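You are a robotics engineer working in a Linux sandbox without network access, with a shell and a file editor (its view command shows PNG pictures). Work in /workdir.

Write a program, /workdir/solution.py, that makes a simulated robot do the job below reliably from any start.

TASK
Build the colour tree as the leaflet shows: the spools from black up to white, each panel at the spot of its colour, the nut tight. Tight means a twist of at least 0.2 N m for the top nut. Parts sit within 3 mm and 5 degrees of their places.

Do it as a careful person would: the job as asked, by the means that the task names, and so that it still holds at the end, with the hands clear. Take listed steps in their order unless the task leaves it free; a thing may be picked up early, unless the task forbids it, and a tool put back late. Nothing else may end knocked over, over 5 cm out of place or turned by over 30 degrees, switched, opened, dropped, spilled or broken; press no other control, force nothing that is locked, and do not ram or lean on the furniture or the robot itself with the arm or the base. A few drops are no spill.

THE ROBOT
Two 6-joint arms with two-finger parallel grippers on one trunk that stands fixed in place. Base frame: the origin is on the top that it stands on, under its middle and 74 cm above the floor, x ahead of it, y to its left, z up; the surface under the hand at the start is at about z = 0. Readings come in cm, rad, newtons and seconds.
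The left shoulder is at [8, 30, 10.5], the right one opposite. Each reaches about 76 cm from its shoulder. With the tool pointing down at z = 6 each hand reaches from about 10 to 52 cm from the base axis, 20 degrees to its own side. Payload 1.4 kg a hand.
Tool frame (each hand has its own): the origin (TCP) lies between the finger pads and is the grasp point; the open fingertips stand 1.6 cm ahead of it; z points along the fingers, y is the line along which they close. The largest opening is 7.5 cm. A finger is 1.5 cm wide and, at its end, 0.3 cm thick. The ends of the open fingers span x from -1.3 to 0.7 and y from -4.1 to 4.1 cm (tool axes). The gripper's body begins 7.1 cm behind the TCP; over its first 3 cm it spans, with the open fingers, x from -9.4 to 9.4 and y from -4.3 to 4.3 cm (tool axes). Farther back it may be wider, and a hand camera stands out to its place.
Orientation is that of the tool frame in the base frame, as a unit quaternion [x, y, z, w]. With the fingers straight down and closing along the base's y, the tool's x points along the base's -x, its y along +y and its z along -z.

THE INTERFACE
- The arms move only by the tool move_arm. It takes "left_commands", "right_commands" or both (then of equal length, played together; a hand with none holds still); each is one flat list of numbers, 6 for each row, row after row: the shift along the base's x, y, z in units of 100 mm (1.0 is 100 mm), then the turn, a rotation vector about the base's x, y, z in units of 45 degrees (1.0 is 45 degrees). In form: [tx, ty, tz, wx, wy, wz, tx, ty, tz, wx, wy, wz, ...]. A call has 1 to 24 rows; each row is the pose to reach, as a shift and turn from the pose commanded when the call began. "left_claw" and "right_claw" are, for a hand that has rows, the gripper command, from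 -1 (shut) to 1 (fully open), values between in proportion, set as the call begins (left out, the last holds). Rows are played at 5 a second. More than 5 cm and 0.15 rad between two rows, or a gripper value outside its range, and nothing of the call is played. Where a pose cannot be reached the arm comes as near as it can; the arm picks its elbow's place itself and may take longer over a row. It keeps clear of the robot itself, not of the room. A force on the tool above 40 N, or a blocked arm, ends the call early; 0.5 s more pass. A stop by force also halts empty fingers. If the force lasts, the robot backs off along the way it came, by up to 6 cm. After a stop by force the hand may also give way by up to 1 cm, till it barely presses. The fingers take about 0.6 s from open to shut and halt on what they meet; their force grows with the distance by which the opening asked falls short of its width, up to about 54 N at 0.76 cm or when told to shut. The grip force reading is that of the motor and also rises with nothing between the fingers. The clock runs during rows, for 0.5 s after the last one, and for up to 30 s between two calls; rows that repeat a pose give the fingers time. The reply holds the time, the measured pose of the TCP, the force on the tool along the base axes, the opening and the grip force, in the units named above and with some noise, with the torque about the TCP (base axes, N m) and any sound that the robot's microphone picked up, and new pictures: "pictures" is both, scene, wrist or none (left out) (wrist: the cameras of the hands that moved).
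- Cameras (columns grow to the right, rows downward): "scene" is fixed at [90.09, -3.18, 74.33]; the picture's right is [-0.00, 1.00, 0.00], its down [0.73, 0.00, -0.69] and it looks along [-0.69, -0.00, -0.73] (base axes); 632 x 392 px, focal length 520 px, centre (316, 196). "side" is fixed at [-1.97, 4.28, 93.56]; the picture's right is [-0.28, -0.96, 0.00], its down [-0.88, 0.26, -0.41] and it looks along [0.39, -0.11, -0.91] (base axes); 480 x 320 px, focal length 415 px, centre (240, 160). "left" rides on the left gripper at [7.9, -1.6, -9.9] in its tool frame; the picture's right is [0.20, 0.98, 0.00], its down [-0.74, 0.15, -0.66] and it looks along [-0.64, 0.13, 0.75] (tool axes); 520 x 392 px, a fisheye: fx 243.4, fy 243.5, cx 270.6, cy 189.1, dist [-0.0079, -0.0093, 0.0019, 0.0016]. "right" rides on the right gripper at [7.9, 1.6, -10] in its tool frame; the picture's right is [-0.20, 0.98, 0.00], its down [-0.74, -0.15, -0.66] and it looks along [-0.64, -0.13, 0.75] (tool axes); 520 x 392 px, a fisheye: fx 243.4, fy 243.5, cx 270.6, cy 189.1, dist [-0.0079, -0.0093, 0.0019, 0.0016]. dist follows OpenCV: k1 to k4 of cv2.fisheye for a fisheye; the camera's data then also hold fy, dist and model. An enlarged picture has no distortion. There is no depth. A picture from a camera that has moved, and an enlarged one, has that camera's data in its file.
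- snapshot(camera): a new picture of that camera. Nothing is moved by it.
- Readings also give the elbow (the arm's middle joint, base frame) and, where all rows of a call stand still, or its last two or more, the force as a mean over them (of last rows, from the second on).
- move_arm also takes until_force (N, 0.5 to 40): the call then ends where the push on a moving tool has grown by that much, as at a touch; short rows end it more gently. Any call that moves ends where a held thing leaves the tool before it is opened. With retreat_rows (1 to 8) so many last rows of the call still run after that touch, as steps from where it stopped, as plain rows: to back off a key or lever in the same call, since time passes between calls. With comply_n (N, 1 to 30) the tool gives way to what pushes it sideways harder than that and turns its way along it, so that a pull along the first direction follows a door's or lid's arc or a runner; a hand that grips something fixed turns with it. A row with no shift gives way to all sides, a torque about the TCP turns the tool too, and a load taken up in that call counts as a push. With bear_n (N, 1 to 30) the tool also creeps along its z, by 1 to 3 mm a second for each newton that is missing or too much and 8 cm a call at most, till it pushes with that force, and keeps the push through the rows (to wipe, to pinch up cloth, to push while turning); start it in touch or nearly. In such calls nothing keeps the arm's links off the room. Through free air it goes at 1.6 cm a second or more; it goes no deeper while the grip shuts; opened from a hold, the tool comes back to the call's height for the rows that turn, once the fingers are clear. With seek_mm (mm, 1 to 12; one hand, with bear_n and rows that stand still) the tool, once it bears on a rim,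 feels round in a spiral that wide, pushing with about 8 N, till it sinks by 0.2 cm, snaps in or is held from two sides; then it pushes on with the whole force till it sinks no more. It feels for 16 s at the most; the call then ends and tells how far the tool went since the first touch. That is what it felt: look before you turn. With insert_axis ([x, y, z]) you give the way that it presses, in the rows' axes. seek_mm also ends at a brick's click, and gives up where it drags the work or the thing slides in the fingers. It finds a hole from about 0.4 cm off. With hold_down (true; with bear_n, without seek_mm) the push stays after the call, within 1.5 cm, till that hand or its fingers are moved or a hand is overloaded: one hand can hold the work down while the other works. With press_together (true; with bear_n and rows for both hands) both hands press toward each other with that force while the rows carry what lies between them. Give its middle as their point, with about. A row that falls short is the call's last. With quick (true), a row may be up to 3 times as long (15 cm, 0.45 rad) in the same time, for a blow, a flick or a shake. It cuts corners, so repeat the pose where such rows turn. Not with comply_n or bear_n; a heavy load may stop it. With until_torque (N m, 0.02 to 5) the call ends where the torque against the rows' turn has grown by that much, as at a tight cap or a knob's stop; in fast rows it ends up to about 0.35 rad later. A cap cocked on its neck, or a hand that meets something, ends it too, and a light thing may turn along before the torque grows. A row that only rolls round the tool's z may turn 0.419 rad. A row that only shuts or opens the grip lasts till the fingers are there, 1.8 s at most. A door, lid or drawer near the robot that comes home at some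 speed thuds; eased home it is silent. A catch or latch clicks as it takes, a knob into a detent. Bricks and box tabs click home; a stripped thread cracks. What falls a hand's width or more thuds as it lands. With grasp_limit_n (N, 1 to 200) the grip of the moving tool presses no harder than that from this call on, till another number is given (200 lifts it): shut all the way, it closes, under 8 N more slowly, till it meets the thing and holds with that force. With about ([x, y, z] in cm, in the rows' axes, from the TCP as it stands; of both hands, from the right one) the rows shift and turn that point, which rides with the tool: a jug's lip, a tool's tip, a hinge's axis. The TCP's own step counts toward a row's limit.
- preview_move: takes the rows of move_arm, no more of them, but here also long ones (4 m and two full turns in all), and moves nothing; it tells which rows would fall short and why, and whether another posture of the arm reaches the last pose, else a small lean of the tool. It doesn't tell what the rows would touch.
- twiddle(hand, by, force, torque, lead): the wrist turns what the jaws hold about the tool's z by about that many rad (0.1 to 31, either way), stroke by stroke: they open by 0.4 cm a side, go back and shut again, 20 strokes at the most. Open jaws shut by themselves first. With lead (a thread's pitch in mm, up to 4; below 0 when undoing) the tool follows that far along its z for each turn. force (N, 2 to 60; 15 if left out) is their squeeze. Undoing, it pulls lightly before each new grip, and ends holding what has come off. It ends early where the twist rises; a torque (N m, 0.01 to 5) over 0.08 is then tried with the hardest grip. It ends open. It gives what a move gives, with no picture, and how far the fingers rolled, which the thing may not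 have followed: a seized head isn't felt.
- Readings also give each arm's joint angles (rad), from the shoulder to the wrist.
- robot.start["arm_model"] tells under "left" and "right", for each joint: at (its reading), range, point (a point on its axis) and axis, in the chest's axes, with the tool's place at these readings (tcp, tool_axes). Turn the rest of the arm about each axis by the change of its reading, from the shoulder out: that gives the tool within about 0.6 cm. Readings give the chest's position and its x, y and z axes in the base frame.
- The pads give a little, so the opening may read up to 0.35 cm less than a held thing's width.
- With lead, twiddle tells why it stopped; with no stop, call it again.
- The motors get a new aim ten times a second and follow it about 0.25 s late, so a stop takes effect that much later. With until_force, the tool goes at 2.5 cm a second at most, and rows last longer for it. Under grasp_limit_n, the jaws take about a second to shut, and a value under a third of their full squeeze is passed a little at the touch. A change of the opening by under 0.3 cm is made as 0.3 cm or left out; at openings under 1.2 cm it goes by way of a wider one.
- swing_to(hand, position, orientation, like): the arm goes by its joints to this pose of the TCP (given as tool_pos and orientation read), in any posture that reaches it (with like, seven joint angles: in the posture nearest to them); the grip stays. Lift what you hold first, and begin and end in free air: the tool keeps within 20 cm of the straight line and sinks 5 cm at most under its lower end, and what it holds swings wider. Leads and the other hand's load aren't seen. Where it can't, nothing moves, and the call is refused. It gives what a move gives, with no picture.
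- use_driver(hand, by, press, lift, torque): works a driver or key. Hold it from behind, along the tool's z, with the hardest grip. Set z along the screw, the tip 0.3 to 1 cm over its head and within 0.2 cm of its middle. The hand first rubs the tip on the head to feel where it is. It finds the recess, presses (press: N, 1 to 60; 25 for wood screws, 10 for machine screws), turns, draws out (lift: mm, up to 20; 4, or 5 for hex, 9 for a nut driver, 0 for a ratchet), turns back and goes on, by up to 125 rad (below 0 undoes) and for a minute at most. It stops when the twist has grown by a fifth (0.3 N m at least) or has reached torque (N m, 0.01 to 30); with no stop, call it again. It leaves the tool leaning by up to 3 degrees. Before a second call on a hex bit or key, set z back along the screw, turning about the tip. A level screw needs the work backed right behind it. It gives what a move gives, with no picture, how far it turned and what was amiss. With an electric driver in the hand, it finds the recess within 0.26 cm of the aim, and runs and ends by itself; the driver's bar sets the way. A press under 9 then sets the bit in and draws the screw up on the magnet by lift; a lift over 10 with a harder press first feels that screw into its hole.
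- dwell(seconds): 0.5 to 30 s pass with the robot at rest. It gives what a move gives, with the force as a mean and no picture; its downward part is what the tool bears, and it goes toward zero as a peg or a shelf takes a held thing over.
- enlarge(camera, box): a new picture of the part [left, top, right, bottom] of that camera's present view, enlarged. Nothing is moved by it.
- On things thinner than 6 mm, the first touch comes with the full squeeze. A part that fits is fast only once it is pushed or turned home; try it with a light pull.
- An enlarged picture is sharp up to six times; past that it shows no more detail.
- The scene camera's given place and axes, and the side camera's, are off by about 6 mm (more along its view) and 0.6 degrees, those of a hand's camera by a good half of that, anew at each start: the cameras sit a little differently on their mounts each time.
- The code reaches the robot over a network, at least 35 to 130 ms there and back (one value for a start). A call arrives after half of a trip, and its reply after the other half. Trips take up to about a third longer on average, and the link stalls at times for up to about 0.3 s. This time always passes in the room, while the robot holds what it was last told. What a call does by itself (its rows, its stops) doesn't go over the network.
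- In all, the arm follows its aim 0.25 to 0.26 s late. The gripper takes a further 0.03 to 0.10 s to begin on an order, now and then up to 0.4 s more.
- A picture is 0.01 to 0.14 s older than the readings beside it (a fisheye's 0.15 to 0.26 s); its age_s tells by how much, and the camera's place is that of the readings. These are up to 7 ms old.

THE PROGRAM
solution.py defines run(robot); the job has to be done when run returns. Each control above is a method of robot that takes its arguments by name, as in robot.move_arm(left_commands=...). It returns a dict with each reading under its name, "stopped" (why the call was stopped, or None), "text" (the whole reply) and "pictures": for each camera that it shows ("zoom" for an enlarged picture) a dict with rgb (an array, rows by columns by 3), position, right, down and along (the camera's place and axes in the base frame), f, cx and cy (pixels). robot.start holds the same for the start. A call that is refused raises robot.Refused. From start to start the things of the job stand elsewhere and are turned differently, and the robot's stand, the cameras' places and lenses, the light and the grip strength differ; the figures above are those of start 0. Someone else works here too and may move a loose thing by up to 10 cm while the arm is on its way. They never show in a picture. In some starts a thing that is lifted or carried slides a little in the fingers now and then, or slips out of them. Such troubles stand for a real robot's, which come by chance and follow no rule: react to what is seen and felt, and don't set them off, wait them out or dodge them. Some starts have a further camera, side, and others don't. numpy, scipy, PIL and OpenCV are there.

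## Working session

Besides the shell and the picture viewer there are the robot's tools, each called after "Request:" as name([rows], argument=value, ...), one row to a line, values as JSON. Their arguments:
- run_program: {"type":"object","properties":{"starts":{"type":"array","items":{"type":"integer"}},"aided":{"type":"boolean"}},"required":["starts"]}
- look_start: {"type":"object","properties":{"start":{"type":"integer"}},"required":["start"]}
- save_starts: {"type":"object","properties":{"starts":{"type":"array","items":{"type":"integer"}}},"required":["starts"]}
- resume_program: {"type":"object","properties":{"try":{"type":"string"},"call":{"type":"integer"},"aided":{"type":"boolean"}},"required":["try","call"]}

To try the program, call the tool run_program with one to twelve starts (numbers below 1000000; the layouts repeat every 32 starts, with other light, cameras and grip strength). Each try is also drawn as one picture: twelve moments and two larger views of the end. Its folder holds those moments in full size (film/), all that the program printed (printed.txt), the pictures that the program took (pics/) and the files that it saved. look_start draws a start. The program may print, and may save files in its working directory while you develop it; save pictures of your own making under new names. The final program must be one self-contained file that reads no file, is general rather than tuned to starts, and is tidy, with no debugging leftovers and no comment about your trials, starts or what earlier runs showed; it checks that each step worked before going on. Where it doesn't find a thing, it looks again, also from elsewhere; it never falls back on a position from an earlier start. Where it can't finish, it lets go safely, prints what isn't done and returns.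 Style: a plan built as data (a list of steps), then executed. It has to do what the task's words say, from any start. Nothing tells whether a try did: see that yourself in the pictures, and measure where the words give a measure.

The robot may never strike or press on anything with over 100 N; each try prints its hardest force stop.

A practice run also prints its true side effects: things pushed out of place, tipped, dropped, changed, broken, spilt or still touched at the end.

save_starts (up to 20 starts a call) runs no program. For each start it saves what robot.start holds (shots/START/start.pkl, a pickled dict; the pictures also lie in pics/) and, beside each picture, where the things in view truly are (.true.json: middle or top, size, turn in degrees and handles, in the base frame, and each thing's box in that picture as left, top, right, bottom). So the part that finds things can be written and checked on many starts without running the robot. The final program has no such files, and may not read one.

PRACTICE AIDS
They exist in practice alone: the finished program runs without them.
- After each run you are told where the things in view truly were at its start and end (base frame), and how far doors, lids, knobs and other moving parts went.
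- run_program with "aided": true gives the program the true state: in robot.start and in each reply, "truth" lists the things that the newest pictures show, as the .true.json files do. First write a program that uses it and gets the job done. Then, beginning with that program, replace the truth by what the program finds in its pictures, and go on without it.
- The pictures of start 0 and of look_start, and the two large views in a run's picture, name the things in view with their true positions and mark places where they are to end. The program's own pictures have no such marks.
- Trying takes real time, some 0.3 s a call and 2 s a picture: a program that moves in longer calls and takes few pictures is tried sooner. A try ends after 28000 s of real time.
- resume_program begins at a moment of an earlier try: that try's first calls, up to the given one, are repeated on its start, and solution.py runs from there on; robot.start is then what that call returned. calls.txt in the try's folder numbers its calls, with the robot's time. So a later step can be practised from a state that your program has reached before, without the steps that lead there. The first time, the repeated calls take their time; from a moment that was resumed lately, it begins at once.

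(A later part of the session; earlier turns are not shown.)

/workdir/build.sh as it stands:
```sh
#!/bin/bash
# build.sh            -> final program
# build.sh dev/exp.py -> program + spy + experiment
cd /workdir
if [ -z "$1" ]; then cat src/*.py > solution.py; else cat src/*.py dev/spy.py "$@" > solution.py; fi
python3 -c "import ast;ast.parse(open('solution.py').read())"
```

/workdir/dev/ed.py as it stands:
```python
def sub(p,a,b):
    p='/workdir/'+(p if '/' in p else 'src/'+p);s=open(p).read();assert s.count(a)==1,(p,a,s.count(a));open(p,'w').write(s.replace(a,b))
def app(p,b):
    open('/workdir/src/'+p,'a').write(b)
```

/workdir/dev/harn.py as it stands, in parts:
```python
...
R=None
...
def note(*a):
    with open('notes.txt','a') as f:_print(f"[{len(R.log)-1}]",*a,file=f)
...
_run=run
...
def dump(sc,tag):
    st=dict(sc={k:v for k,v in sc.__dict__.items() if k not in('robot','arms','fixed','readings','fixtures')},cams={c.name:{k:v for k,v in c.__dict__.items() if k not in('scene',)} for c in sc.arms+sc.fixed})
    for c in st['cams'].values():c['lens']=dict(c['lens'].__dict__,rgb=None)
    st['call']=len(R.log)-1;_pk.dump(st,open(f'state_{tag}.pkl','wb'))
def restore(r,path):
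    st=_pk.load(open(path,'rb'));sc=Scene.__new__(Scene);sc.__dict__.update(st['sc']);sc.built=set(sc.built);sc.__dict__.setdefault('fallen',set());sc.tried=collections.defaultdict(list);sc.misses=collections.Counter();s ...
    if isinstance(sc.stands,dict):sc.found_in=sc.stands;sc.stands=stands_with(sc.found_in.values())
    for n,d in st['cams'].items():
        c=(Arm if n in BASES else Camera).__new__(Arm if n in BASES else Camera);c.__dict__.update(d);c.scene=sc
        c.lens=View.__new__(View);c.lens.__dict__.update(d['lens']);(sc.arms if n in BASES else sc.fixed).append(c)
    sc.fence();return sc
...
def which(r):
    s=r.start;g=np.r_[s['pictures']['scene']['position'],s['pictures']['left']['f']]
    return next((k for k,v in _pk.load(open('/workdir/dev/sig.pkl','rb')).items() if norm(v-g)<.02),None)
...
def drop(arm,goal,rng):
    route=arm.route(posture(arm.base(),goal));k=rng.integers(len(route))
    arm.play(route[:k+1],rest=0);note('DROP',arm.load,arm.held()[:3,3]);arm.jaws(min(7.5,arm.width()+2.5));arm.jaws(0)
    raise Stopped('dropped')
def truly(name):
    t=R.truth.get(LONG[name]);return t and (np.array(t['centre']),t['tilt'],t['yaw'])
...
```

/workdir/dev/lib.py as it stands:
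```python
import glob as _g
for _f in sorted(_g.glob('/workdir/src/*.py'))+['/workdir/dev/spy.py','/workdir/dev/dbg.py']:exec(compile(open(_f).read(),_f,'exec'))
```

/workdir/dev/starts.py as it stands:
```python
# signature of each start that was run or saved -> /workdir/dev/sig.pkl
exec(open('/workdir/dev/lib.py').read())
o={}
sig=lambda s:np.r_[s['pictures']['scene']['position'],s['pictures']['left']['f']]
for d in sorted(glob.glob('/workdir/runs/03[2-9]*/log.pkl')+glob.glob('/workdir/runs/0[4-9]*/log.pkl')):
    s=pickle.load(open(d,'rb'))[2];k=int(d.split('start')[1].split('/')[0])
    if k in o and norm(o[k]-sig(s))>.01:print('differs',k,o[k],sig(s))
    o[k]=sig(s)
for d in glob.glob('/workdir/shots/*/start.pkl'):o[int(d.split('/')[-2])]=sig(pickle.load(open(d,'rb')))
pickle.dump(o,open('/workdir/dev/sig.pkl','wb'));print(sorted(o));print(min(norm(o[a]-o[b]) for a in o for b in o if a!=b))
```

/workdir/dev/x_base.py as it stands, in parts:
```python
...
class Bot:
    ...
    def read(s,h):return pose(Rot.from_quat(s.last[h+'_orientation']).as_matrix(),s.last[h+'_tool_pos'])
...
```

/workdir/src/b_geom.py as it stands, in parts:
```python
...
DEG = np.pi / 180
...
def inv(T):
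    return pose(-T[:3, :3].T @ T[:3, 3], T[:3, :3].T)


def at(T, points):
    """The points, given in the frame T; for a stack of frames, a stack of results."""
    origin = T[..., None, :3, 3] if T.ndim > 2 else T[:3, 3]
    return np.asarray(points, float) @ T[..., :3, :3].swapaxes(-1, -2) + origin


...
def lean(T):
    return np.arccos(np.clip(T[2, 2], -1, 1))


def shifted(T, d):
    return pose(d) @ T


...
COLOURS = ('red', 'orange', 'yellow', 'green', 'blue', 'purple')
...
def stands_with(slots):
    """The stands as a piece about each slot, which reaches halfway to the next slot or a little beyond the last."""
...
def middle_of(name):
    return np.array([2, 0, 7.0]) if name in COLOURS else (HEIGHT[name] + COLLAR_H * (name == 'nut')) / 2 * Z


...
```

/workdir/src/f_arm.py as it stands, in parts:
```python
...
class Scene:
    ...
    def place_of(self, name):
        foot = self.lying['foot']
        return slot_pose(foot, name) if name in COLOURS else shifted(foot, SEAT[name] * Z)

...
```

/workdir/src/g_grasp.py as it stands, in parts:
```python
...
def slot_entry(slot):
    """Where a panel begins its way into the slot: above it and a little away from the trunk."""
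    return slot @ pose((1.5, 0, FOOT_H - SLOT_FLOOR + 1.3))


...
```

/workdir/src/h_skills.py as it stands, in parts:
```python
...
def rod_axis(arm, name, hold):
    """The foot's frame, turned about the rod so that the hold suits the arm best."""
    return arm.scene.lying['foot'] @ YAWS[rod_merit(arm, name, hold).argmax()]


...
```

```bash
cd /workdir; export OMP_NUM_THREADS=1 OPENBLAS_NUM_THREADS=1; python3 dev/starts.py | cut -c1-600; cat > dev/e19.py <<'EOF'
def ticket():
    for k in range(99):
        try:_os.close(_os.open(f'/tmp/ticket_{k}',_os.O_CREAT|_os.O_EXCL));return k
        except FileExistsError:pass
def injected(fetch):
    def f(sc,name):
        if name in sc.lying:note(' at',at(sc.lying[name],middle_of(name)),round(lean(sc.lying[name])/DEG),'true',truly(name))
        arm=fetch(sc,name)
        if name in DROPS:
            DROPS.remove(name);dump(sc,'drop')
            drop(arm,(slot_entry(sc.place_of(name)) if name in COLOURS else shifted(rod_axis(arm,name,inv(arm.grip)),18.1*Z))@inv(arm.grip),RNG)
        return arm
    return f
fetch_round,fetch_panel=injected(fetch_round),injected(fetch_panel)
def main(r):
    global DROPS,RNG
    S=which(r);k=99 if S else ticket();RNG=np.random.default_rng(k)
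    DROPS=[] if S else [['nut'],['disc'],['white'],['nut'],['green'],['dark grey'],['orange'],['nut']][k%8]
    note('start',S,DROPS);_run(r)
EOF
rm -f /tmp/ticket_*; ./build.sh dev/harn.py dev/e19.py; timeout 500 python3 dev/dry.py 3 2>&1 | tail -5 | cut -c1-400
```

```text
[0, 1, 2, 3, 4, 5, 6, 7, 8, 9, 10, 11, 12, 13, 14, 15, 32, 33, 34, 35, 36, 37, 38, 39, 40, 41, 42, 43, 46, 66, 70, 76, 77, 96, 98, 100, 102, 103, 104, 105, 108, 109, 111, 128, 130, 135, 136, 141, 143, 161, 162, 163, 165, 167, 168, 170, 171, 174, 175, 192, 193, 195, 197, 202]
0.41424630354415876
3 bla 17 dar 19 mid 18 lig 17 whi 15 yel 21 ora 22 red 38 pur 28 blu 30 gre 22 dis 16 nut 50 red 2 ora 1 yel 2 gre 0 blu 0 pur 3 cle 1 rows 2882 cpu 48
```

Request:
run_program(starts=[167,168,175,224,226,228,230,233,236,237], aided=true)

```text
start 167: the program ran to its end; ended at 106 s after 83 calls; force stops 0; side effects: none; picture: runs/041_start167/film.png
truly, at the start (base frame, cm): colour tree foot middle [39.3, 13.4, 8.2], turned 31.0 degrees; black spool middle [30.8, -12.1, 1.2], turned 24.0 degrees; dark grey spool middle [22.3, 17.3, 1.2], turned 172.0 degrees; middle grey spool middle [18.9, -18.9, 1.2], turned 107.0 degrees; light grey spool middle [21.2, -3.5, 1.2], turned -32.0 degrees; white spool middle [25.5, 38.6, 1.2], turned -114.0 degrees; red colour panel middle [45.4, -10.4, 7.4], turned 22.0 degrees; orange colour panel middle [43.5, 40.5, 7.4], turned 9.0 degrees; yellow colour panel middle [47.7, -16.1, 7.4], turned 22.0 degrees; green colour panel middle [43.0, -4.6, 7.4], turned 22.0 degrees; blue colour panel middle [44.5, 34.4, 7.4], turned 9.0 degrees; purple colour panel middle [42.5, 46.6, 7.4], turned 9.0 degrees; top disc middle [22.6, 9.4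, 0.4], turned -111.0 degrees; top nut middle [34.8, -31.0, 0.9], turned 0.0 degrees; slotted stand middle [42.3, 40.1, 1.1], turned 9.0 degrees; slotted stand middle [44.3, -11.1, 1.1], turned 22.0 degrees
truly, at the end (base frame, cm): colour tree foot middle [39.3, 13.4, 8.2], turned 31.0 degrees; black spool middle [30.8, -12.1, 1.2], turned 24.0 degrees; dark grey spool middle [22.3, 17.3, 1.2], turned 172.0 degrees; middle grey spool middle [18.9, -18.9, 1.2], turned 107.0 degrees; light grey spool middle [21.2, -3.5, 1.2], turned -32.0 degrees; white spool middle [25.5, 38.6, 1.2], turned -114.0 degrees; red colour panel middle [45.4, -10.4, 7.4], turned 22.0 degrees; orange colour panel middle [43.5, 40.5, 7.4], turned 9.0 degrees; yellow colour panel middle [47.7, -16.1, 7.4], turned 22.0 degrees; green colour panel middle [43.0, -4.6, 7.4], turned 22.0 degrees; blue colour panel middle [44.5, 34.4, 7.4], turned 9.0 degrees; purple colour panel middle [42.5, 46.6, 7.4], turned 9.0 degrees; top disc middle [22.6, 9.4, 0.4], turned -111.0 degrees; top nut middle [34.8, -31.0, 0.9], turned 0.0 degrees; slotted stand middle [42.3, 40.1, 1.1], turned 9.0 degrees; flat brush middle [27.2, -75.6, 17.1], turned 97.0 degrees
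     ~~~~^^^^^^
  File "solution.py", line 2611, in dump
    st['call']=len(R.log)-1;_pk.dump(st,open(f'state_{tag}.pkl','wb'))
                            ~~~~~~~~^^^^^^^^^^^^^^^^^^^^^^^^^^^^^^^^^^
_pickle.PicklingError: Can't pickle <class '<run_path>.Solid'>: import of module '<run_path>' failed

start 168: the program ran to its end; ended at 112 s after 83 calls; force stops 0; side effects: none; picture: runs/041_start168/film.png
truly, at the start (base frame, cm): colour tree foot middle [36.7, -28.3, 8.2], turned -16.0 degrees; black spool middle [14.6, -37.7, 1.2], turned -70.0 degrees; dark grey spool middle [15.8, -20.6, 1.2], turned 68.0 degrees; middle grey spool middle [17.3, -48.2, 1.2], turned 26.0 degrees; light grey spool middle [25.0, -47.3, 1.2], turned -30.0 degrees; white spool middle [9.8, -16.9, 1.2], turned 2.0 degrees; red colour panel middle [41.5, -57.1, 7.4], turned 52.0 degrees; orange colour panel middle [36.9, -4.9, 7.4], turned -38.0 degrees; yellow colour panel middle [46.4, -60.9, 7.4], turned 52.0 degrees; green colour panel middle [36.7, -53.2, 7.4], turned 52.0 degrees; blue colour panel middle [33.0, -9.7, 7.4], turned -38.0 degrees; purple colour panel middle [40.7, 0.0, 7.4], turned -38.0 degrees; top disc middle [15.9, -3.2, 0.4], turned -115.0 degrees; top nut middle [17.5, -57.3, 0.9], turned -43.0 degrees; slotted stand middle [41.0, -58.2, 1.1], turned 52.0 degrees; slotted stand middle [35.7, -4.3, 1.1], turned -38.0 degrees
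truly, at the end (base frame, cm): colour tree foot middle [36.7, -28.3, 8.2], turned -16.0 degrees; black spool middle [14.6, -37.7, 1.2], turned -70.0 degrees; dark grey spool middle [15.8, -20.6, 1.2], turned 68.0 degrees; middle grey spool middle [17.3, -48.2, 1.2], turned 26.0 degrees; light grey spool middle [25.0, -47.3, 1.2], turned -30.0 degrees; white spool middle [9.8, -16.9, 1.2], turned 2.0 degrees; red colour panel middle [41.5, -57.1, 7.4], turned 52.0 degrees; orange colour panel middle [36.9, -4.9, 7.4], turned -38.0 degrees; yellow colour panel middle [46.4, -60.9, 7.4], turned 52.0 degrees; green colour panel middle [36.7, -53.2, 7.4], turned 52.0 degrees; blue colour panel middle [33.0, -9.7, 7.4], turned -38.0 degrees; purple colour panel middle [40.7, 0.0, 7.4], turned -38.0 degrees; top disc middle [15.9, -3.2, 0.4], turned -115.0 degrees; top nut middle [17.5, -57.3, 0.9], turned -43.0 degrees; slotted stand middle [41.0, -58.2, 1.1], turned 52.0 degrees
     ~~~~^^^^^^
  File "solution.py", line 2611, in dump
    st['call']=len(R.log)-1;_pk.dump(st,open(f'state_{tag}.pkl','wb'))
                            ~~~~~~~~^^^^^^^^^^^^^^^^^^^^^^^^^^^^^^^^^^
_pickle.PicklingError: Can't pickle <class '<run_path>.Solid'>: import of module '<run_path>' failed

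start 175: the program ran to its end; ended at 102 s after 82 calls; force stops 0; side effects: none; picture: runs/041_start175/film.png
truly, at the start (base frame, cm): colour tree foot middle [33.4, 24.3, 8.2], turned 84.0 degrees; black spool middle [27.6, 0.0, 1.2], turned 36.0 degrees; dark grey spool middle [16.6, 23.5, 1.2], turned -143.0 degrees; middle grey spool middle [10.6, 1.9, 1.2], turned -90.0 degrees; light grey spool middle [23.6, 8.2, 1.2], turned -86.0 degrees; white spool middle [18.6, 40.2, 1.2], turned -58.0 degrees; red colour panel middle [43.5, 3.7, 7.4], turned 12.0 degrees; orange colour panel middle [35.8, 44.8, 7.4], turned -26.0 degrees; yellow colour panel middle [44.8, -2.3, 7.4], turned 12.0 degrees; green colour panel middle [42.2, 9.8, 7.4], turned 12.0 degrees; blue colour panel middle [33.1, 39.2, 7.4], turned -26.0 degrees; purple colour panel middle [38.5, 50.4, 7.4], turned -26.0 degrees; top disc middle [13.3, 51.1, 0.4], turned -176.0 degrees; top nut middle [23.8, -17.5, 0.9], turned 15.0 degrees; slotted stand middle [34.6, 45.2, 1.1], turned -26.0 degrees; paint pot middle [68.0, -28.0, 5.0], turned -108.0 degrees
truly, at the end (base frame, cm): colour tree foot middle [33.4, 24.3, 8.2], turned 84.0 degrees; black spool middle [27.6, 0.0, 1.2], turned 36.0 degrees; dark grey spool middle [16.6, 23.5, 1.2], turned -143.0 degrees; middle grey spool middle [10.6, 1.9, 1.2], turned -90.0 degrees; light grey spool middle [23.6, 8.2, 1.2], turned -86.0 degrees; white spool middle [18.6, 40.2, 1.2], turned -58.0 degrees; red colour panel middle [43.5, 3.7, 7.4], turned 12.0 degrees; orange colour panel middle [35.8, 44.8, 7.4], turned -26.0 degrees; yellow colour panel middle [44.8, -2.3, 7.4], turned 12.0 degrees; green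 colour panel middle [42.2, 9.8, 7.4], turned 12.0 degrees; blue colour panel middle [33.1, 39.2, 7.4], turned -26.0 degrees; purple colour panel middle [38.5, 50.4, 7.4], turned -26.0 degrees; top disc middle [13.3, 51.1, 0.4], turned -176.0 degrees; top nut middle [23.8, -17.5, 0.9], turned 15.0 degrees; flat brush middle [27.2, -65.6, 17.1], turned 97.0 degrees; flat brush middle [26.2, -66.1, 16.8], turned 98.0 degrees
     ~~~~^^^^^^
  File "solution.py", line 2611, in dump
    st['call']=len(R.log)-1;_pk.dump(st,open(f'state_{tag}.pkl','wb'))
                            ~~~~~~~~^^^^^^^^^^^^^^^^^^^^^^^^^^^^^^^^^^
_pickle.PicklingError: Can't pickle <class '<run_path>.Solid'>: import of module '<run_path>' failed

start 224: the program ran to its end; ended at 117 s after 84 calls; force stops 0; side effects: none; picture: runs/041_start224/film.png
truly, at the start (base frame, cm): colour tree foot middle [40.0, -3.3, 8.2], turned 161.0 degrees; black spool middle [8.1, -11.7, 1.2], turned -48.0 degrees; dark grey spool middle [21.2, 2.6, 1.2], turned 59.0 degrees; middle grey spool middle [30.2, -26.7, 1.2], turned -100.0 degrees; light grey spool middle [15.1, -3.5, 1.2], turned 4.0 degrees; white spool middle [16.7, 9.6, 1.2], turned -3.0 degrees; red colour panel middle [43.7, -25.5, 7.4], turned 11.0 degrees; orange colour panel middle [44.5, 19.7, 7.4], turned -33.0 degrees; yellow colour panel middle [44.9, -31.6, 7.4], turned 11.0 degrees; green colour panel middle [42.5, -19.5, 7.4], turned 11.0 degrees; blue colour panel middle [41.1, 14.5, 7.4], turned -33.0 degrees; purple colour panel middle [47.9, 25.1, 7.3], turned -33.0 degrees; top disc middle [25.2, 18.5, 0.4], turned -100.0 degrees; top nut middle [27.9, -36.2, 0.9], turned -19.0 degrees; slotted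 stand middle [43.3, 20.2, 1.1], turned -33.0 degrees; slotted stand middle [42.5, -26.0, 1.1], turned 11.0 degrees
truly, at the end (base frame, cm): colour tree foot middle [40.0, -3.3, 8.2], turned 161.0 degrees; black spool middle [8.1, -11.7, 1.2], turned -48.0 degrees; dark grey spool middle [21.2, 2.6, 1.2], turned 59.0 degrees; middle grey spool middle [30.2, -26.7, 1.2], turned -100.0 degrees; light grey spool middle [15.1, -3.5, 1.2], turned 4.0 degrees; white spool middle [16.7, 9.6, 1.2], turned -3.0 degrees; red colour panel middle [43.7, -25.5, 7.4], turned 11.0 degrees; orange colour panel middle [44.5, 19.7, 7.4], turned -33.0 degrees; yellow colour panel middle [44.9, -31.6, 7.4], turned 11.0 degrees; green colour panel middle [42.5, -19.5, 7.4], turned 11.0 degrees; blue colour panel middle [41.1, 14.5, 7.4], turned -33.0 degrees; purple colour panel middle [47.9, 25.1, 7.3], turned -33.0 degrees; top disc middle [25.2, 18.5, 0.4], turned -100.0 degrees; top nut middle [27.9, -36.2, 0.9], turned -19.0 degrees; slotted stand middle [42.5, -26.0, 1.1], turned 11.0 degrees; slotted stand middle [43.3, 20.2, 1.1], turned -33.0 degrees
     ~~~~^^^^^^
  File "solution.py", line 2611, in dump
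    st['call']=len(R.log)-1;_pk.dump(st,open(f'state_{tag}.pkl','wb'))
                            ~~~~~~~~^^^^^^^^^^^^^^^^^^^^^^^^^^^^^^^^^^
_pickle.PicklingError: Can't pickle <class '<run_path>.Solid'>: import of module '<run_path>' failed

start 226: the program ran to its end; ended at 102 s after 83 calls; force stops 0; side effects: none; picture: runs/041_start226/film.png
truly, at the start (base frame, cm): colour tree foot middle [37.4, 19.3, 8.2], turned 78.0 degrees; black spool middle [18.8, 1.1, 1.2], turned -24.0 degrees; dark grey spool middle [16.5, 29.0, 1.2], turned 12.0 degrees; middle grey spool middle [20.2, -13.1, 1.2], turned -97.0 degrees; light grey spool middle [28.8, 5.1, 1.2], turned -96.0 degrees; white spool middle [30.9, 34.5, 1.2], turned 122.0 degrees; red colour panel middle [41.8, -5.3, 7.4], turned 0.0 degrees; orange colour panel middle [41.5, 44.3, 7.4], turned -4.0 degrees; yellow colour panel middle [41.8, -11.4, 7.4], turned 0.0 degrees; green colour panel middle [41.8, 0.9, 7.4], turned 0.0 degrees; blue colour panel middle [41.1, 38.1, 7.4], turned -4.0 degrees; purple colour panel middle [41.9, 50.5, 7.4], turned -4.0 degrees; top disc middle [12.2, 48.2, 0.4], turned -82.0 degrees; top nut middle [14.1, -6.5, 0.9], turned 57.0 degrees; slotted stand middle [40.2, 44.1, 1.1], turned -4.0 degrees; leaflet middle [59.8, 12.2, 13.3], turned -93.0 degrees
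truly, at the end (base frame, cm): colour tree foot middle [37.4, 19.3, 8.2], turned 78.0 degrees; black spool middle [18.8, 1.1, 1.2], turned -24.0 degrees; dark grey spool middle [16.5, 29.0, 1.2], turned 12.0 degrees; middle grey spool middle [20.2, -13.1, 1.2], turned -97.0 degrees; light grey spool middle [28.8, 5.1, 1.2], turned -96.0 degrees; white spool middle [30.9, 34.5, 1.2], turned 122.0 degrees; red colour panel middle [41.8, -5.3, 7.4], turned 0.0 degrees; orange colour panel middle [41.5, 44.3, 7.4], turned -4.0 degrees; yellow colour panel middle [41.8, -11.4, 7.4], turned 0.0 degrees; green colour panel middle [41.8, 0.9, 7.4], turned 0.0 degrees; blue colour panel middle [41.1, 38.1, 7.4], turned -4.0 degrees; purple colour panel middle [41.9, 50.5, 7.4], turned -4.0 degrees; top disc middle [12.2, 48.2, 0.4], turned -82.0 degrees; top nut middle [14.1, -6.5, 0.9], turned 57.0 degrees; flat brush middle [27.2, -65.6, 17.1], turned 97.0 degrees; flat brush middle [26.2, -66.1, 16.8], turned 98.0 degrees
     ~~~~^^^^^^
  File "solution.py", line 2611, in dump
    st['call']=len(R.log)-1;_pk.dump(st,open(f'state_{tag}.pkl','wb'))
                            ~~~~~~~~^^^^^^^^^^^^^^^^^^^^^^^^^^^^^^^^^^
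_pickle.PicklingError: Can't pickle <class '<run_path>.Solid'>: import of module '<run_path>' failed

start 228: the simulator could not run this start; take another

start 230: the program ran to its end; ended at 109 s after 82 calls; force stops 0; side effects: none; picture: runs/041_start230/film.png
truly, at the start (base frame, cm): colour tree foot middle [20.6, -5.8, 8.2], turned 175.0 degrees; black spool middle [13.9, -18.6, 1.2], turned 44.0 degrees; dark grey spool middle [45.7, -7.9, 1.2], turned -57.0 degrees; middle grey spool middle [23.5, -31.2, 1.2], turned 22.0 degrees; light grey spool middle [35.6, -16.1, 1.2], turned -100.0 degrees; white spool middle [20.9, 8.8, 1.2], turned -25.0 degrees; red colour panel middle [43.6, -36.7, 7.4], turned 0.0 degrees; orange colour panel middle [42.6, 21.4, 7.4], turned 13.0 degrees; yellow colour panel middle [43.6, -43.1, 7.4], turned 0.0 degrees; green colour panel middle [43.6, -30.4, 7.4], turned 0.0 degrees; blue colour panel middle [44.0, 15.4, 7.4], turned 13.0 degrees; purple colour panel middle [41.3, 27.5, 7.4], turned 13.0 degrees; top disc middle [5.5, 12.8, 0.4], turned 105.0 degrees; top nut middle [19.5, -49.2, 0.9], turned -46.0 degrees; slotted stand middle [42.4, -36.9, 1.1], turned 0.0 degrees; slotted stand middle [41.5, 20.9, 1.1], turned 13.0 degrees
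truly, at the end (base frame, cm): colour tree foot middle [20.6, -5.8, 8.2], turned 175.0 degrees; black spool middle [13.9, -18.6, 1.2], turned 44.0 degrees; dark grey spool middle [45.7, -7.9, 1.2], turned -57.0 degrees; middle grey spool middle [23.5, -31.2, 1.2], turned 22.0 degrees; light grey spool middle [35.6, -16.1, 1.2], turned -100.0 degrees; white spool middle [20.9, 8.8, 1.2], turned -25.0 degrees; red colour panel middle [43.6, -36.7, 7.4], turned 0.0 degrees; orange colour panel middle [42.6, 21.4, 7.4], turned 13.0 degrees; yellow colour panel middle [43.6, -43.1, 7.4], turned 0.0 degrees; green colour panel middle [43.6, -30.4, 7.3], turned 0.0 degrees; blue colour panel middle [44.0, 15.4, 7.4], turned 13.0 degrees; purple colour panel middle [41.3, 27.5, 7.4], turned 13.0 degrees; top disc middle [5.5, 12.8, 0.4], turned 105.0 degrees; top nut middle [19.5, -49.2, 0.9], turned -46.0 degrees; slotted stand middle [42.4, -36.9, 1.1], turned 0.0 degrees; slotted stand middle [41.5, 20.9, 1.1], turned 13.0 degrees
     ~~~~^^^^^^
  File "solution.py", line 2611, in dump
    st['call']=len(R.log)-1;_pk.dump(st,open(f'state_{tag}.pkl','wb'))
                            ~~~~~~~~^^^^^^^^^^^^^^^^^^^^^^^^^^^^^^^^^^
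_pickle.PicklingError: Can't pickle <class '<run_path>.Solid'>: import of module '<run_path>' failed

start 233: the program ran to its end; ended at 109 s after 84 calls; force stops 0; side effects: none; picture: runs/041_start233/film.png
truly, at the start (base frame, cm): colour tree foot middle [34.0, 6.9, 8.2], turned 87.0 degrees; black spool middle [28.4, -8.4, 1.2], turned -79.0 degrees; dark grey spool middle [14.7, 5.0, 1.2], turned -141.0 degrees; middle grey spool middle [24.0, -20.9, 1.2], turned 13.0 degrees; light grey spool middle [20.9, -2.5, 1.2], turned 144.0 degrees; white spool middle [21.0, 7.1, 1.2], turned -41.0 degrees; red colour panel middle [44.4, -16.7, 7.4], turned 28.0 degrees; orange colour panel middle [44.8, 26.8, 7.4], turned -24.0 degrees; yellow colour panel middle [47.3, -22.2, 7.4], turned 28.0 degrees; green colour panel middle [41.5, -11.2, 7.4], turned 28.0 degrees; blue colour panel middle [42.4, 21.1, 7.4], turned -24.0 degrees; purple colour panel middle [47.4, 32.6, 7.3], turned -24.0 degrees; top disc middle [38.0, 45.1, 0.4], turned 51.0 degrees; top nut middle [16.0, -22.4, 0.9], turned 123.0 degrees; slotted stand middle [43.6, 27.1, 1.1], turned -24.0 degrees; slotted stand middle [43.4, -17.5, 1.1], turned 28.0 degrees
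truly, at the end (base frame, cm): colour tree foot middle [34.0, 6.9, 8.2], turned 87.0 degrees; black spool middle [28.4, -8.4, 1.2], turned -79.0 degrees; dark grey spool middle [14.7, 5.0, 1.2], turned -141.0 degrees; middle grey spool middle [24.0, -20.9, 1.2], turned 13.0 degrees; light grey spool middle [20.9, -2.5, 1.2], turned 144.0 degrees; white spool middle [21.0, 7.1, 1.2], turned -41.0 degrees; red colour panel middle [44.4, -16.7, 7.4], turned 28.0 degrees; orange colour panel middle [44.8, 26.8, 7.4], turned -24.0 degrees; yellow colour panel middle [47.3, -22.2, 7.4], turned 28.0 degrees; green colour panel middle [41.5, -11.2, 7.4], turned 28.0 degrees; blue colour panel middle [42.4, 21.1, 7.4], turned -24.0 degrees; purple colour panel middle [47.4, 32.6, 7.3], turned -24.0 degrees; top disc middle [38.0, 45.1, 0.4], turned 51.0 degrees; top nut middle [16.0, -22.4, 0.9], turned 123.0 degrees; slotted stand middle [43.6, 27.1, 1.1], turned -24.0 degrees
     ~~~~^^^^^^
  File "solution.py", line 2611, in dump
    st['call']=len(R.log)-1;_pk.dump(st,open(f'state_{tag}.pkl','wb'))
                            ~~~~~~~~^^^^^^^^^^^^^^^^^^^^^^^^^^^^^^^^^^
_pickle.PicklingError: Can't pickle <class '<run_path>.Solid'>: import of module '<run_path>' failed

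start 236: the program ran to its end; ended at 105 s after 83 calls; force stops 0; side effects: none; picture: runs/041_start236/film.png
truly, at the start (base frame, cm): colour tree foot middle [38.7, 21.2, 8.2], turned 173.0 degrees; black spool middle [21.3, 3.1, 1.2], turned 62.0 degrees; dark grey spool middle [18.0, 32.6, 1.2], turned 160.0 degrees; middle grey spool middle [13.0, -1.8, 1.2], turned 52.0 degrees; light grey spool middle [19.7, 22.4, 1.2], turned 12.0 degrees; white spool middle [18.6, 40.7, 1.2], turned -118.0 degrees; red colour panel middle [39.4, 0.1, 7.4], turned 31.0 degrees; orange colour panel middle [38.3, 43.3, 7.4], turned 5.0 degrees; yellow colour panel middle [42.6, -5.2, 7.4], turned 31.0 degrees; green colour panel middle [36.2, 5.4, 7.4], turned 31.0 degrees; blue colour panel middle [38.8, 37.1, 7.4], turned 5.0 degrees; purple colour panel middle [37.7, 49.5, 7.4], turned 5.0 degrees; top disc middle [31.2, 62.5, 0.4], turned 71.0 degrees; top nut middle [22.0, -10.4, 0.9], turned 86.0 degrees; slotted stand middle [37.0, 43.0, 1.1], turned 5.0 degrees; leaflet middle [59.6, 15.2, 13.3], turned -91.0 degrees
truly, at the end (base frame, cm): colour tree foot middle [38.7, 21.2, 8.2], turned 173.0 degrees; black spool middle [21.3, 3.1, 1.2], turned 62.0 degrees; dark grey spool middle [18.0, 32.6, 1.2], turned 160.0 degrees; middle grey spool middle [13.0, -1.8, 1.2], turned 52.0 degrees; light grey spool middle [19.7, 22.4, 1.2], turned 12.0 degrees; white spool middle [18.6, 40.7, 1.2], turned -118.0 degrees; red colour panel middle [39.4, 0.1, 7.4], turned 31.0 degrees; orange colour panel middle [38.3, 43.3, 7.4], turned 5.0 degrees; yellow colour panel middle [42.6, -5.2, 7.4], turned 31.0 degrees; green colour panel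 middle [36.2, 5.4, 7.4], turned 31.0 degrees; blue colour panel middle [38.8, 37.1, 7.4], turned 5.0 degrees; purple colour panel middle [37.7, 49.5, 7.4], turned 5.0 degrees; top disc middle [31.2, 62.5, 0.4], turned 71.0 degrees; top nut middle [22.0, -10.4, 0.9], turned 86.0 degrees; flat brush middle [27.2, -65.6, 17.1], turned 97.0 degrees; flat brush middle [26.2, -66.1, 16.8], turned 98.0 degrees
     ~~~~^^^^^^
  File "solution.py", line 2611, in dump
    st['call']=len(R.log)-1;_pk.dump(st,open(f'state_{tag}.pkl','wb'))
                            ~~~~~~~~^^^^^^^^^^^^^^^^^^^^^^^^^^^^^^^^^^
_pickle.PicklingError: Can't pickle <class '<run_path>.Solid'>: import of module '<run_path>' failed

start 237: the program ran to its end; ended at 105 s after 81 calls; force stops 0; side effects: none; picture: runs/041_start237/film.png
truly, at the start (base frame, cm): colour tree foot middle [41.4, 23.7, 8.2], turned 88.0 degrees; black spool middle [22.1, 2.8, 1.2], turned 8.0 degrees; dark grey spool middle [28.3, 49.4, 1.2], turned 167.0 degrees; middle grey spool middle [20.2, -3.7, 1.2], turned -85.0 degrees; light grey spool middle [37.6, 11.8, 1.2], turned 105.0 degrees; white spool middle [31.6, 39.7, 1.2], turned -93.0 degrees; red colour panel middle [43.0, -4.7, 7.4], turned 24.0 degrees; orange colour panel middle [43.4, 46.9, 7.4], turned -15.0 degrees; yellow colour panel middle [45.5, -10.3, 7.4], turned 24.0 degrees; green colour panel middle [40.4, 1.0, 7.4], turned 24.0 degrees; blue colour panel middle [41.8, 40.5, 7.4], turned -15.0 degrees; purple colour panel middle [45.0, 52.9, 7.4], turned -15.0 degrees; top disc middle [10.8, 49.9, 0.4], turned 155.0 degrees; top nut middle [13.7, -8.8, 0.9], turned 66.0 degrees; slotted stand middle [41.9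, -5.4, 1.1], turned 24.0 degrees; slotted stand middle [42.2, 47.0, 1.1], turned -15.0 degrees
truly, at the end (base frame, cm): colour tree foot middle [41.4, 23.7, 8.2], turned 88.0 degrees; black spool middle [22.1, 2.8, 1.2], turned 8.0 degrees; dark grey spool middle [28.3, 49.4, 1.2], turned 167.0 degrees; middle grey spool middle [20.2, -3.7, 1.2], turned -85.0 degrees; light grey spool middle [37.6, 11.8, 1.2], turned 105.0 degrees; white spool middle [31.6, 39.7, 1.2], turned -93.0 degrees; red colour panel middle [43.0, -4.7, 7.4], turned 24.0 degrees; orange colour panel middle [43.4, 46.9, 7.4], turned -15.0 degrees; yellow colour panel middle [45.5, -10.3, 7.4], turned 24.0 degrees; green colour panel middle [40.4, 1.0, 7.4], turned 24.0 degrees; blue colour panel middle [41.8, 40.5, 7.4], turned -15.0 degrees; purple colour panel middle [45.0, 52.9, 7.4], turned -15.0 degrees; top disc middle [10.8, 49.9, 0.4], turned 155.0 degrees; top nut middle [13.7, -8.8, 0.9], turned 66.0 degrees; flat brush middle [27.2, -65.6, 17.1], turned 97.0 degrees; flat brush middle [26.2, -66.1, 16.8], turned 98.0 degrees
     ~~~~^^^^^^
  File "solution.py", line 2611, in dump
    st['call']=len(R.log)-1;_pk.dump(st,open(f'state_{tag}.pkl','wb'))
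                            ~~~~~~~~^^^^^^^^^^^^^^^^^^^^^^^^^^^^^^^^^^
_pickle.PicklingError: Can't pickle <class '<run_path>.Solid'>: import of module '<run_path>' failed
```

```bash
cd /workdir; export OMP_NUM_THREADS=1 OPENBLAS_NUM_THREADS=1; cat > /tmp/ed2.py <<'EOF'
exec(open('dev/ed.py').read())
sub('dev/harn.py',"""('robot','arms','fixed','readings','fixtures')""","""('robot','arms','fixed','readings','fixtures','stands')""")
sub('dev/harn.py',"""    st['call']=len(R.log)-1;_pk.dump(st,open(f'state_{tag}.pkl','wb'))""","""    st['call']=len(R.log)-1
    try:_pk.dump(st,open(f'state_{tag}.pkl','wb'))
    except Exception as e:note('dump failed',e)""")
sub('dev/harn.py',"""    if isinstance(sc.stands,dict):sc.found_in=sc.stands;sc.stands=stands_with(sc.found_in.values())""","""    if 'stands' in sc.__dict__:sc.found_in=sc.stands
    sc.stands=stands_with(sc.found_in.values())""")
EOF
python3 /tmp/ed2.py; grep -h survey runs/041*/notes.txt | cut -c1-230; rm -f /tmp/ticket_*; rm -rf runs/041_*/pics runs/041_*/*.pkl; ./build.sh dev/harn.py dev/e19.py; cat dev/spy.py | head -60; df -h /workdir | tail -1
```

```text
[83] survey foot [0.1 0.5] 0.3 red 0.3/-0 ora 0.5/-0 yel 0.2/-0 gre 0.5/-0 blu 0.3/0 pur 0.5/-0 bla 0.1 dar 0.1 mid 0.3 lig 0.1 whi 0.1 dis 0.1 nut 0.2 base [[-0.1, 0.0], [0.1, 0.2]] t 106
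[83] survey foot [-1.1  2.8] 0.6 red 0.3/1 ora 0.3/0 yel 0.4/0 gre 0.1/1 blu 0.1/-1 pur 0.3/-0 bla 0.1 dar 0.1 mid 0.0 lig 0.2 whi 0.1 dis 0.1 nut 0.2 base [[-2.9, 2.5], [-2.0, 2.4]] t 112
[82] survey foot [-0.  0.] -0.3 red 0.1/0 ora 0.4/0 yel 0.3/0 gre 0.2/0 blu 0.4/0 pur 0.5/0 bla 0.2 dar 0.2 mid 0.0 lig 0.1 whi 0.1 dis 0.2 nut 0.2 base [[-0.1, 0.5], [-0.4, 0.1]] t 102
[84] survey foot [-0.2  0.1] 0.6 red 0.1/0 ora 0.3/-1 yel 0.2/-0 gre 0.2/-0 blu 0.4/-1 pur 0.5/-1 bla 0.3 dar 0.3 mid 0.3 lig 0.2 whi 0.3 dis 0.4 nut 0.5 base [[2.3, 0.4], [-0.1, 0.3]] t 116
[83] survey foot [0.4 0. ] -0.1 red 0.3/0 ora 0.2/0 yel 0.4/0 gre 0.3/0 blu 0.3/0 pur 0.2/0 bla 0.3 dar 0.3 mid 0.4 lig 0.2 whi 0.2 dis 0.4 nut 0.5 base [[0.7, -0.5], [0.3, 0.0]] t 102
[82] survey foot [ 0.2 -0.1] -0.6 red 0.7/1 ora 0.2/1 yel 0.7/0 gre 0.5/1 blu 0.2/0 pur 0.1/1 bla 0.2 dar 0.3 mid 0.6 lig 0.2 whi 0.1 dis 0.2 nut 0.8 base [[-1.2, -0.1], [1.4, -0.1]] t 109
[84] survey foot [ 0.  -0.6] 0.5 red 0.1/-0 ora 0.6/-0 yel 0.2/-0 gre 0.6/0 blu 0.7/1 pur 0.5/-1 bla 0.1 dar 0.2 mid 0.0 lig 0.1 whi 0.0 dis 0.3 nut 0.3 base [[0.9, -0.4], [0.4, -0.5]] t 109
[83] survey foot [ 0.1 -0.3] 0.2 red 0.1/-0 ora 0.5/-1 yel 0.1/-0 gre 0.2/0 blu 0.6/-0 pur 0.7/-1 bla 0.2 dar 0.3 mid 0.2 lig 0.3 whi 0.4 dis 0.3 nut 0.1 base [[0.9, 0.0], [1.5, 0.0]] t 105
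[81] survey foot [ 1.1 -0.2] -0.6 red 0.3/1 ora 0.4/1 yel 0.2/1 gre 0.6/1 blu 0.2/1 pur 0.2/0 bla 0.3 dar 0.1 mid 0.3 lig 0.2 whi 0.2 dis 0.1 nut 0.2 base [[2.3, -0.6], [-0.2, -0.2]] t 105


# ---- dev only: logs every call for replay
import pickle as _pk, traceback as _tb, time as _time
class Stream:
    def __init__(s,p):s.p=p;s.f=None;s.n=0
    def append(s,e):
        s.f=s.f or open(s.p,'wb');_pk.dump(e,s.f);s.f.flush();s.n+=1
    def __len__(s):return s.n
class Spy:
    def __init__(s,robot):
        s._r=robot;s.start=robot.start;s.Refused=robot.Refused;s.log=Stream('log.pkl');s.log.append(('start',{},robot.start));s.truth={}
        s._see(robot.start)
    def _see(s,r):
        for t in r.get('truth',[]) or []:s.truth[t['name']]=t
    def __getattr__(s,name):
        f=getattr(s._r,name)
        def g(**k):
            try:r=f(**k)
            except s.Refused as e:
                s.log.append((name,k,'REFUSED '+str(e)));raise
            s._see(r)
            slim={a:b for a,b in r.items() if a!='text' or name!='move_arm' or r.get('stopped') or 'sound' in b or 'seek_mm' in k}
            if r.get('pictures'):slim['pictures']={c:dict(p,rgb=cv2.imencode('.png',np.ascontiguousarray(p['rgb']),[cv2.IMWRITE_PNG_COMPRESSION,1])[1]) for c,p in r['pictures'].items()}
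            s.log.append((name,dict(k),slim));return r
        return g
    def save(s):pass
LONG={'foot':'colour tree foot','disc':'top disc','nut':'top nut',**{c:c+' colour panel' for c in COLOURS},**{c:c+' spool' for c in SPOOLS}}
def true_pose(t,name):
    R=rz(t['yaw']*DEG);c=np.array(t['centre'],float)
    if name in COLOURS:return pose(c-R@[2,0,6.75],R)
    return pose([c[0],c[1],t['foot_top_z'][0]],R)
np.set_printoptions(precision=2,suppress=True,linewidth=170)
/dev/vda        252G   32G   50G  39% /
```

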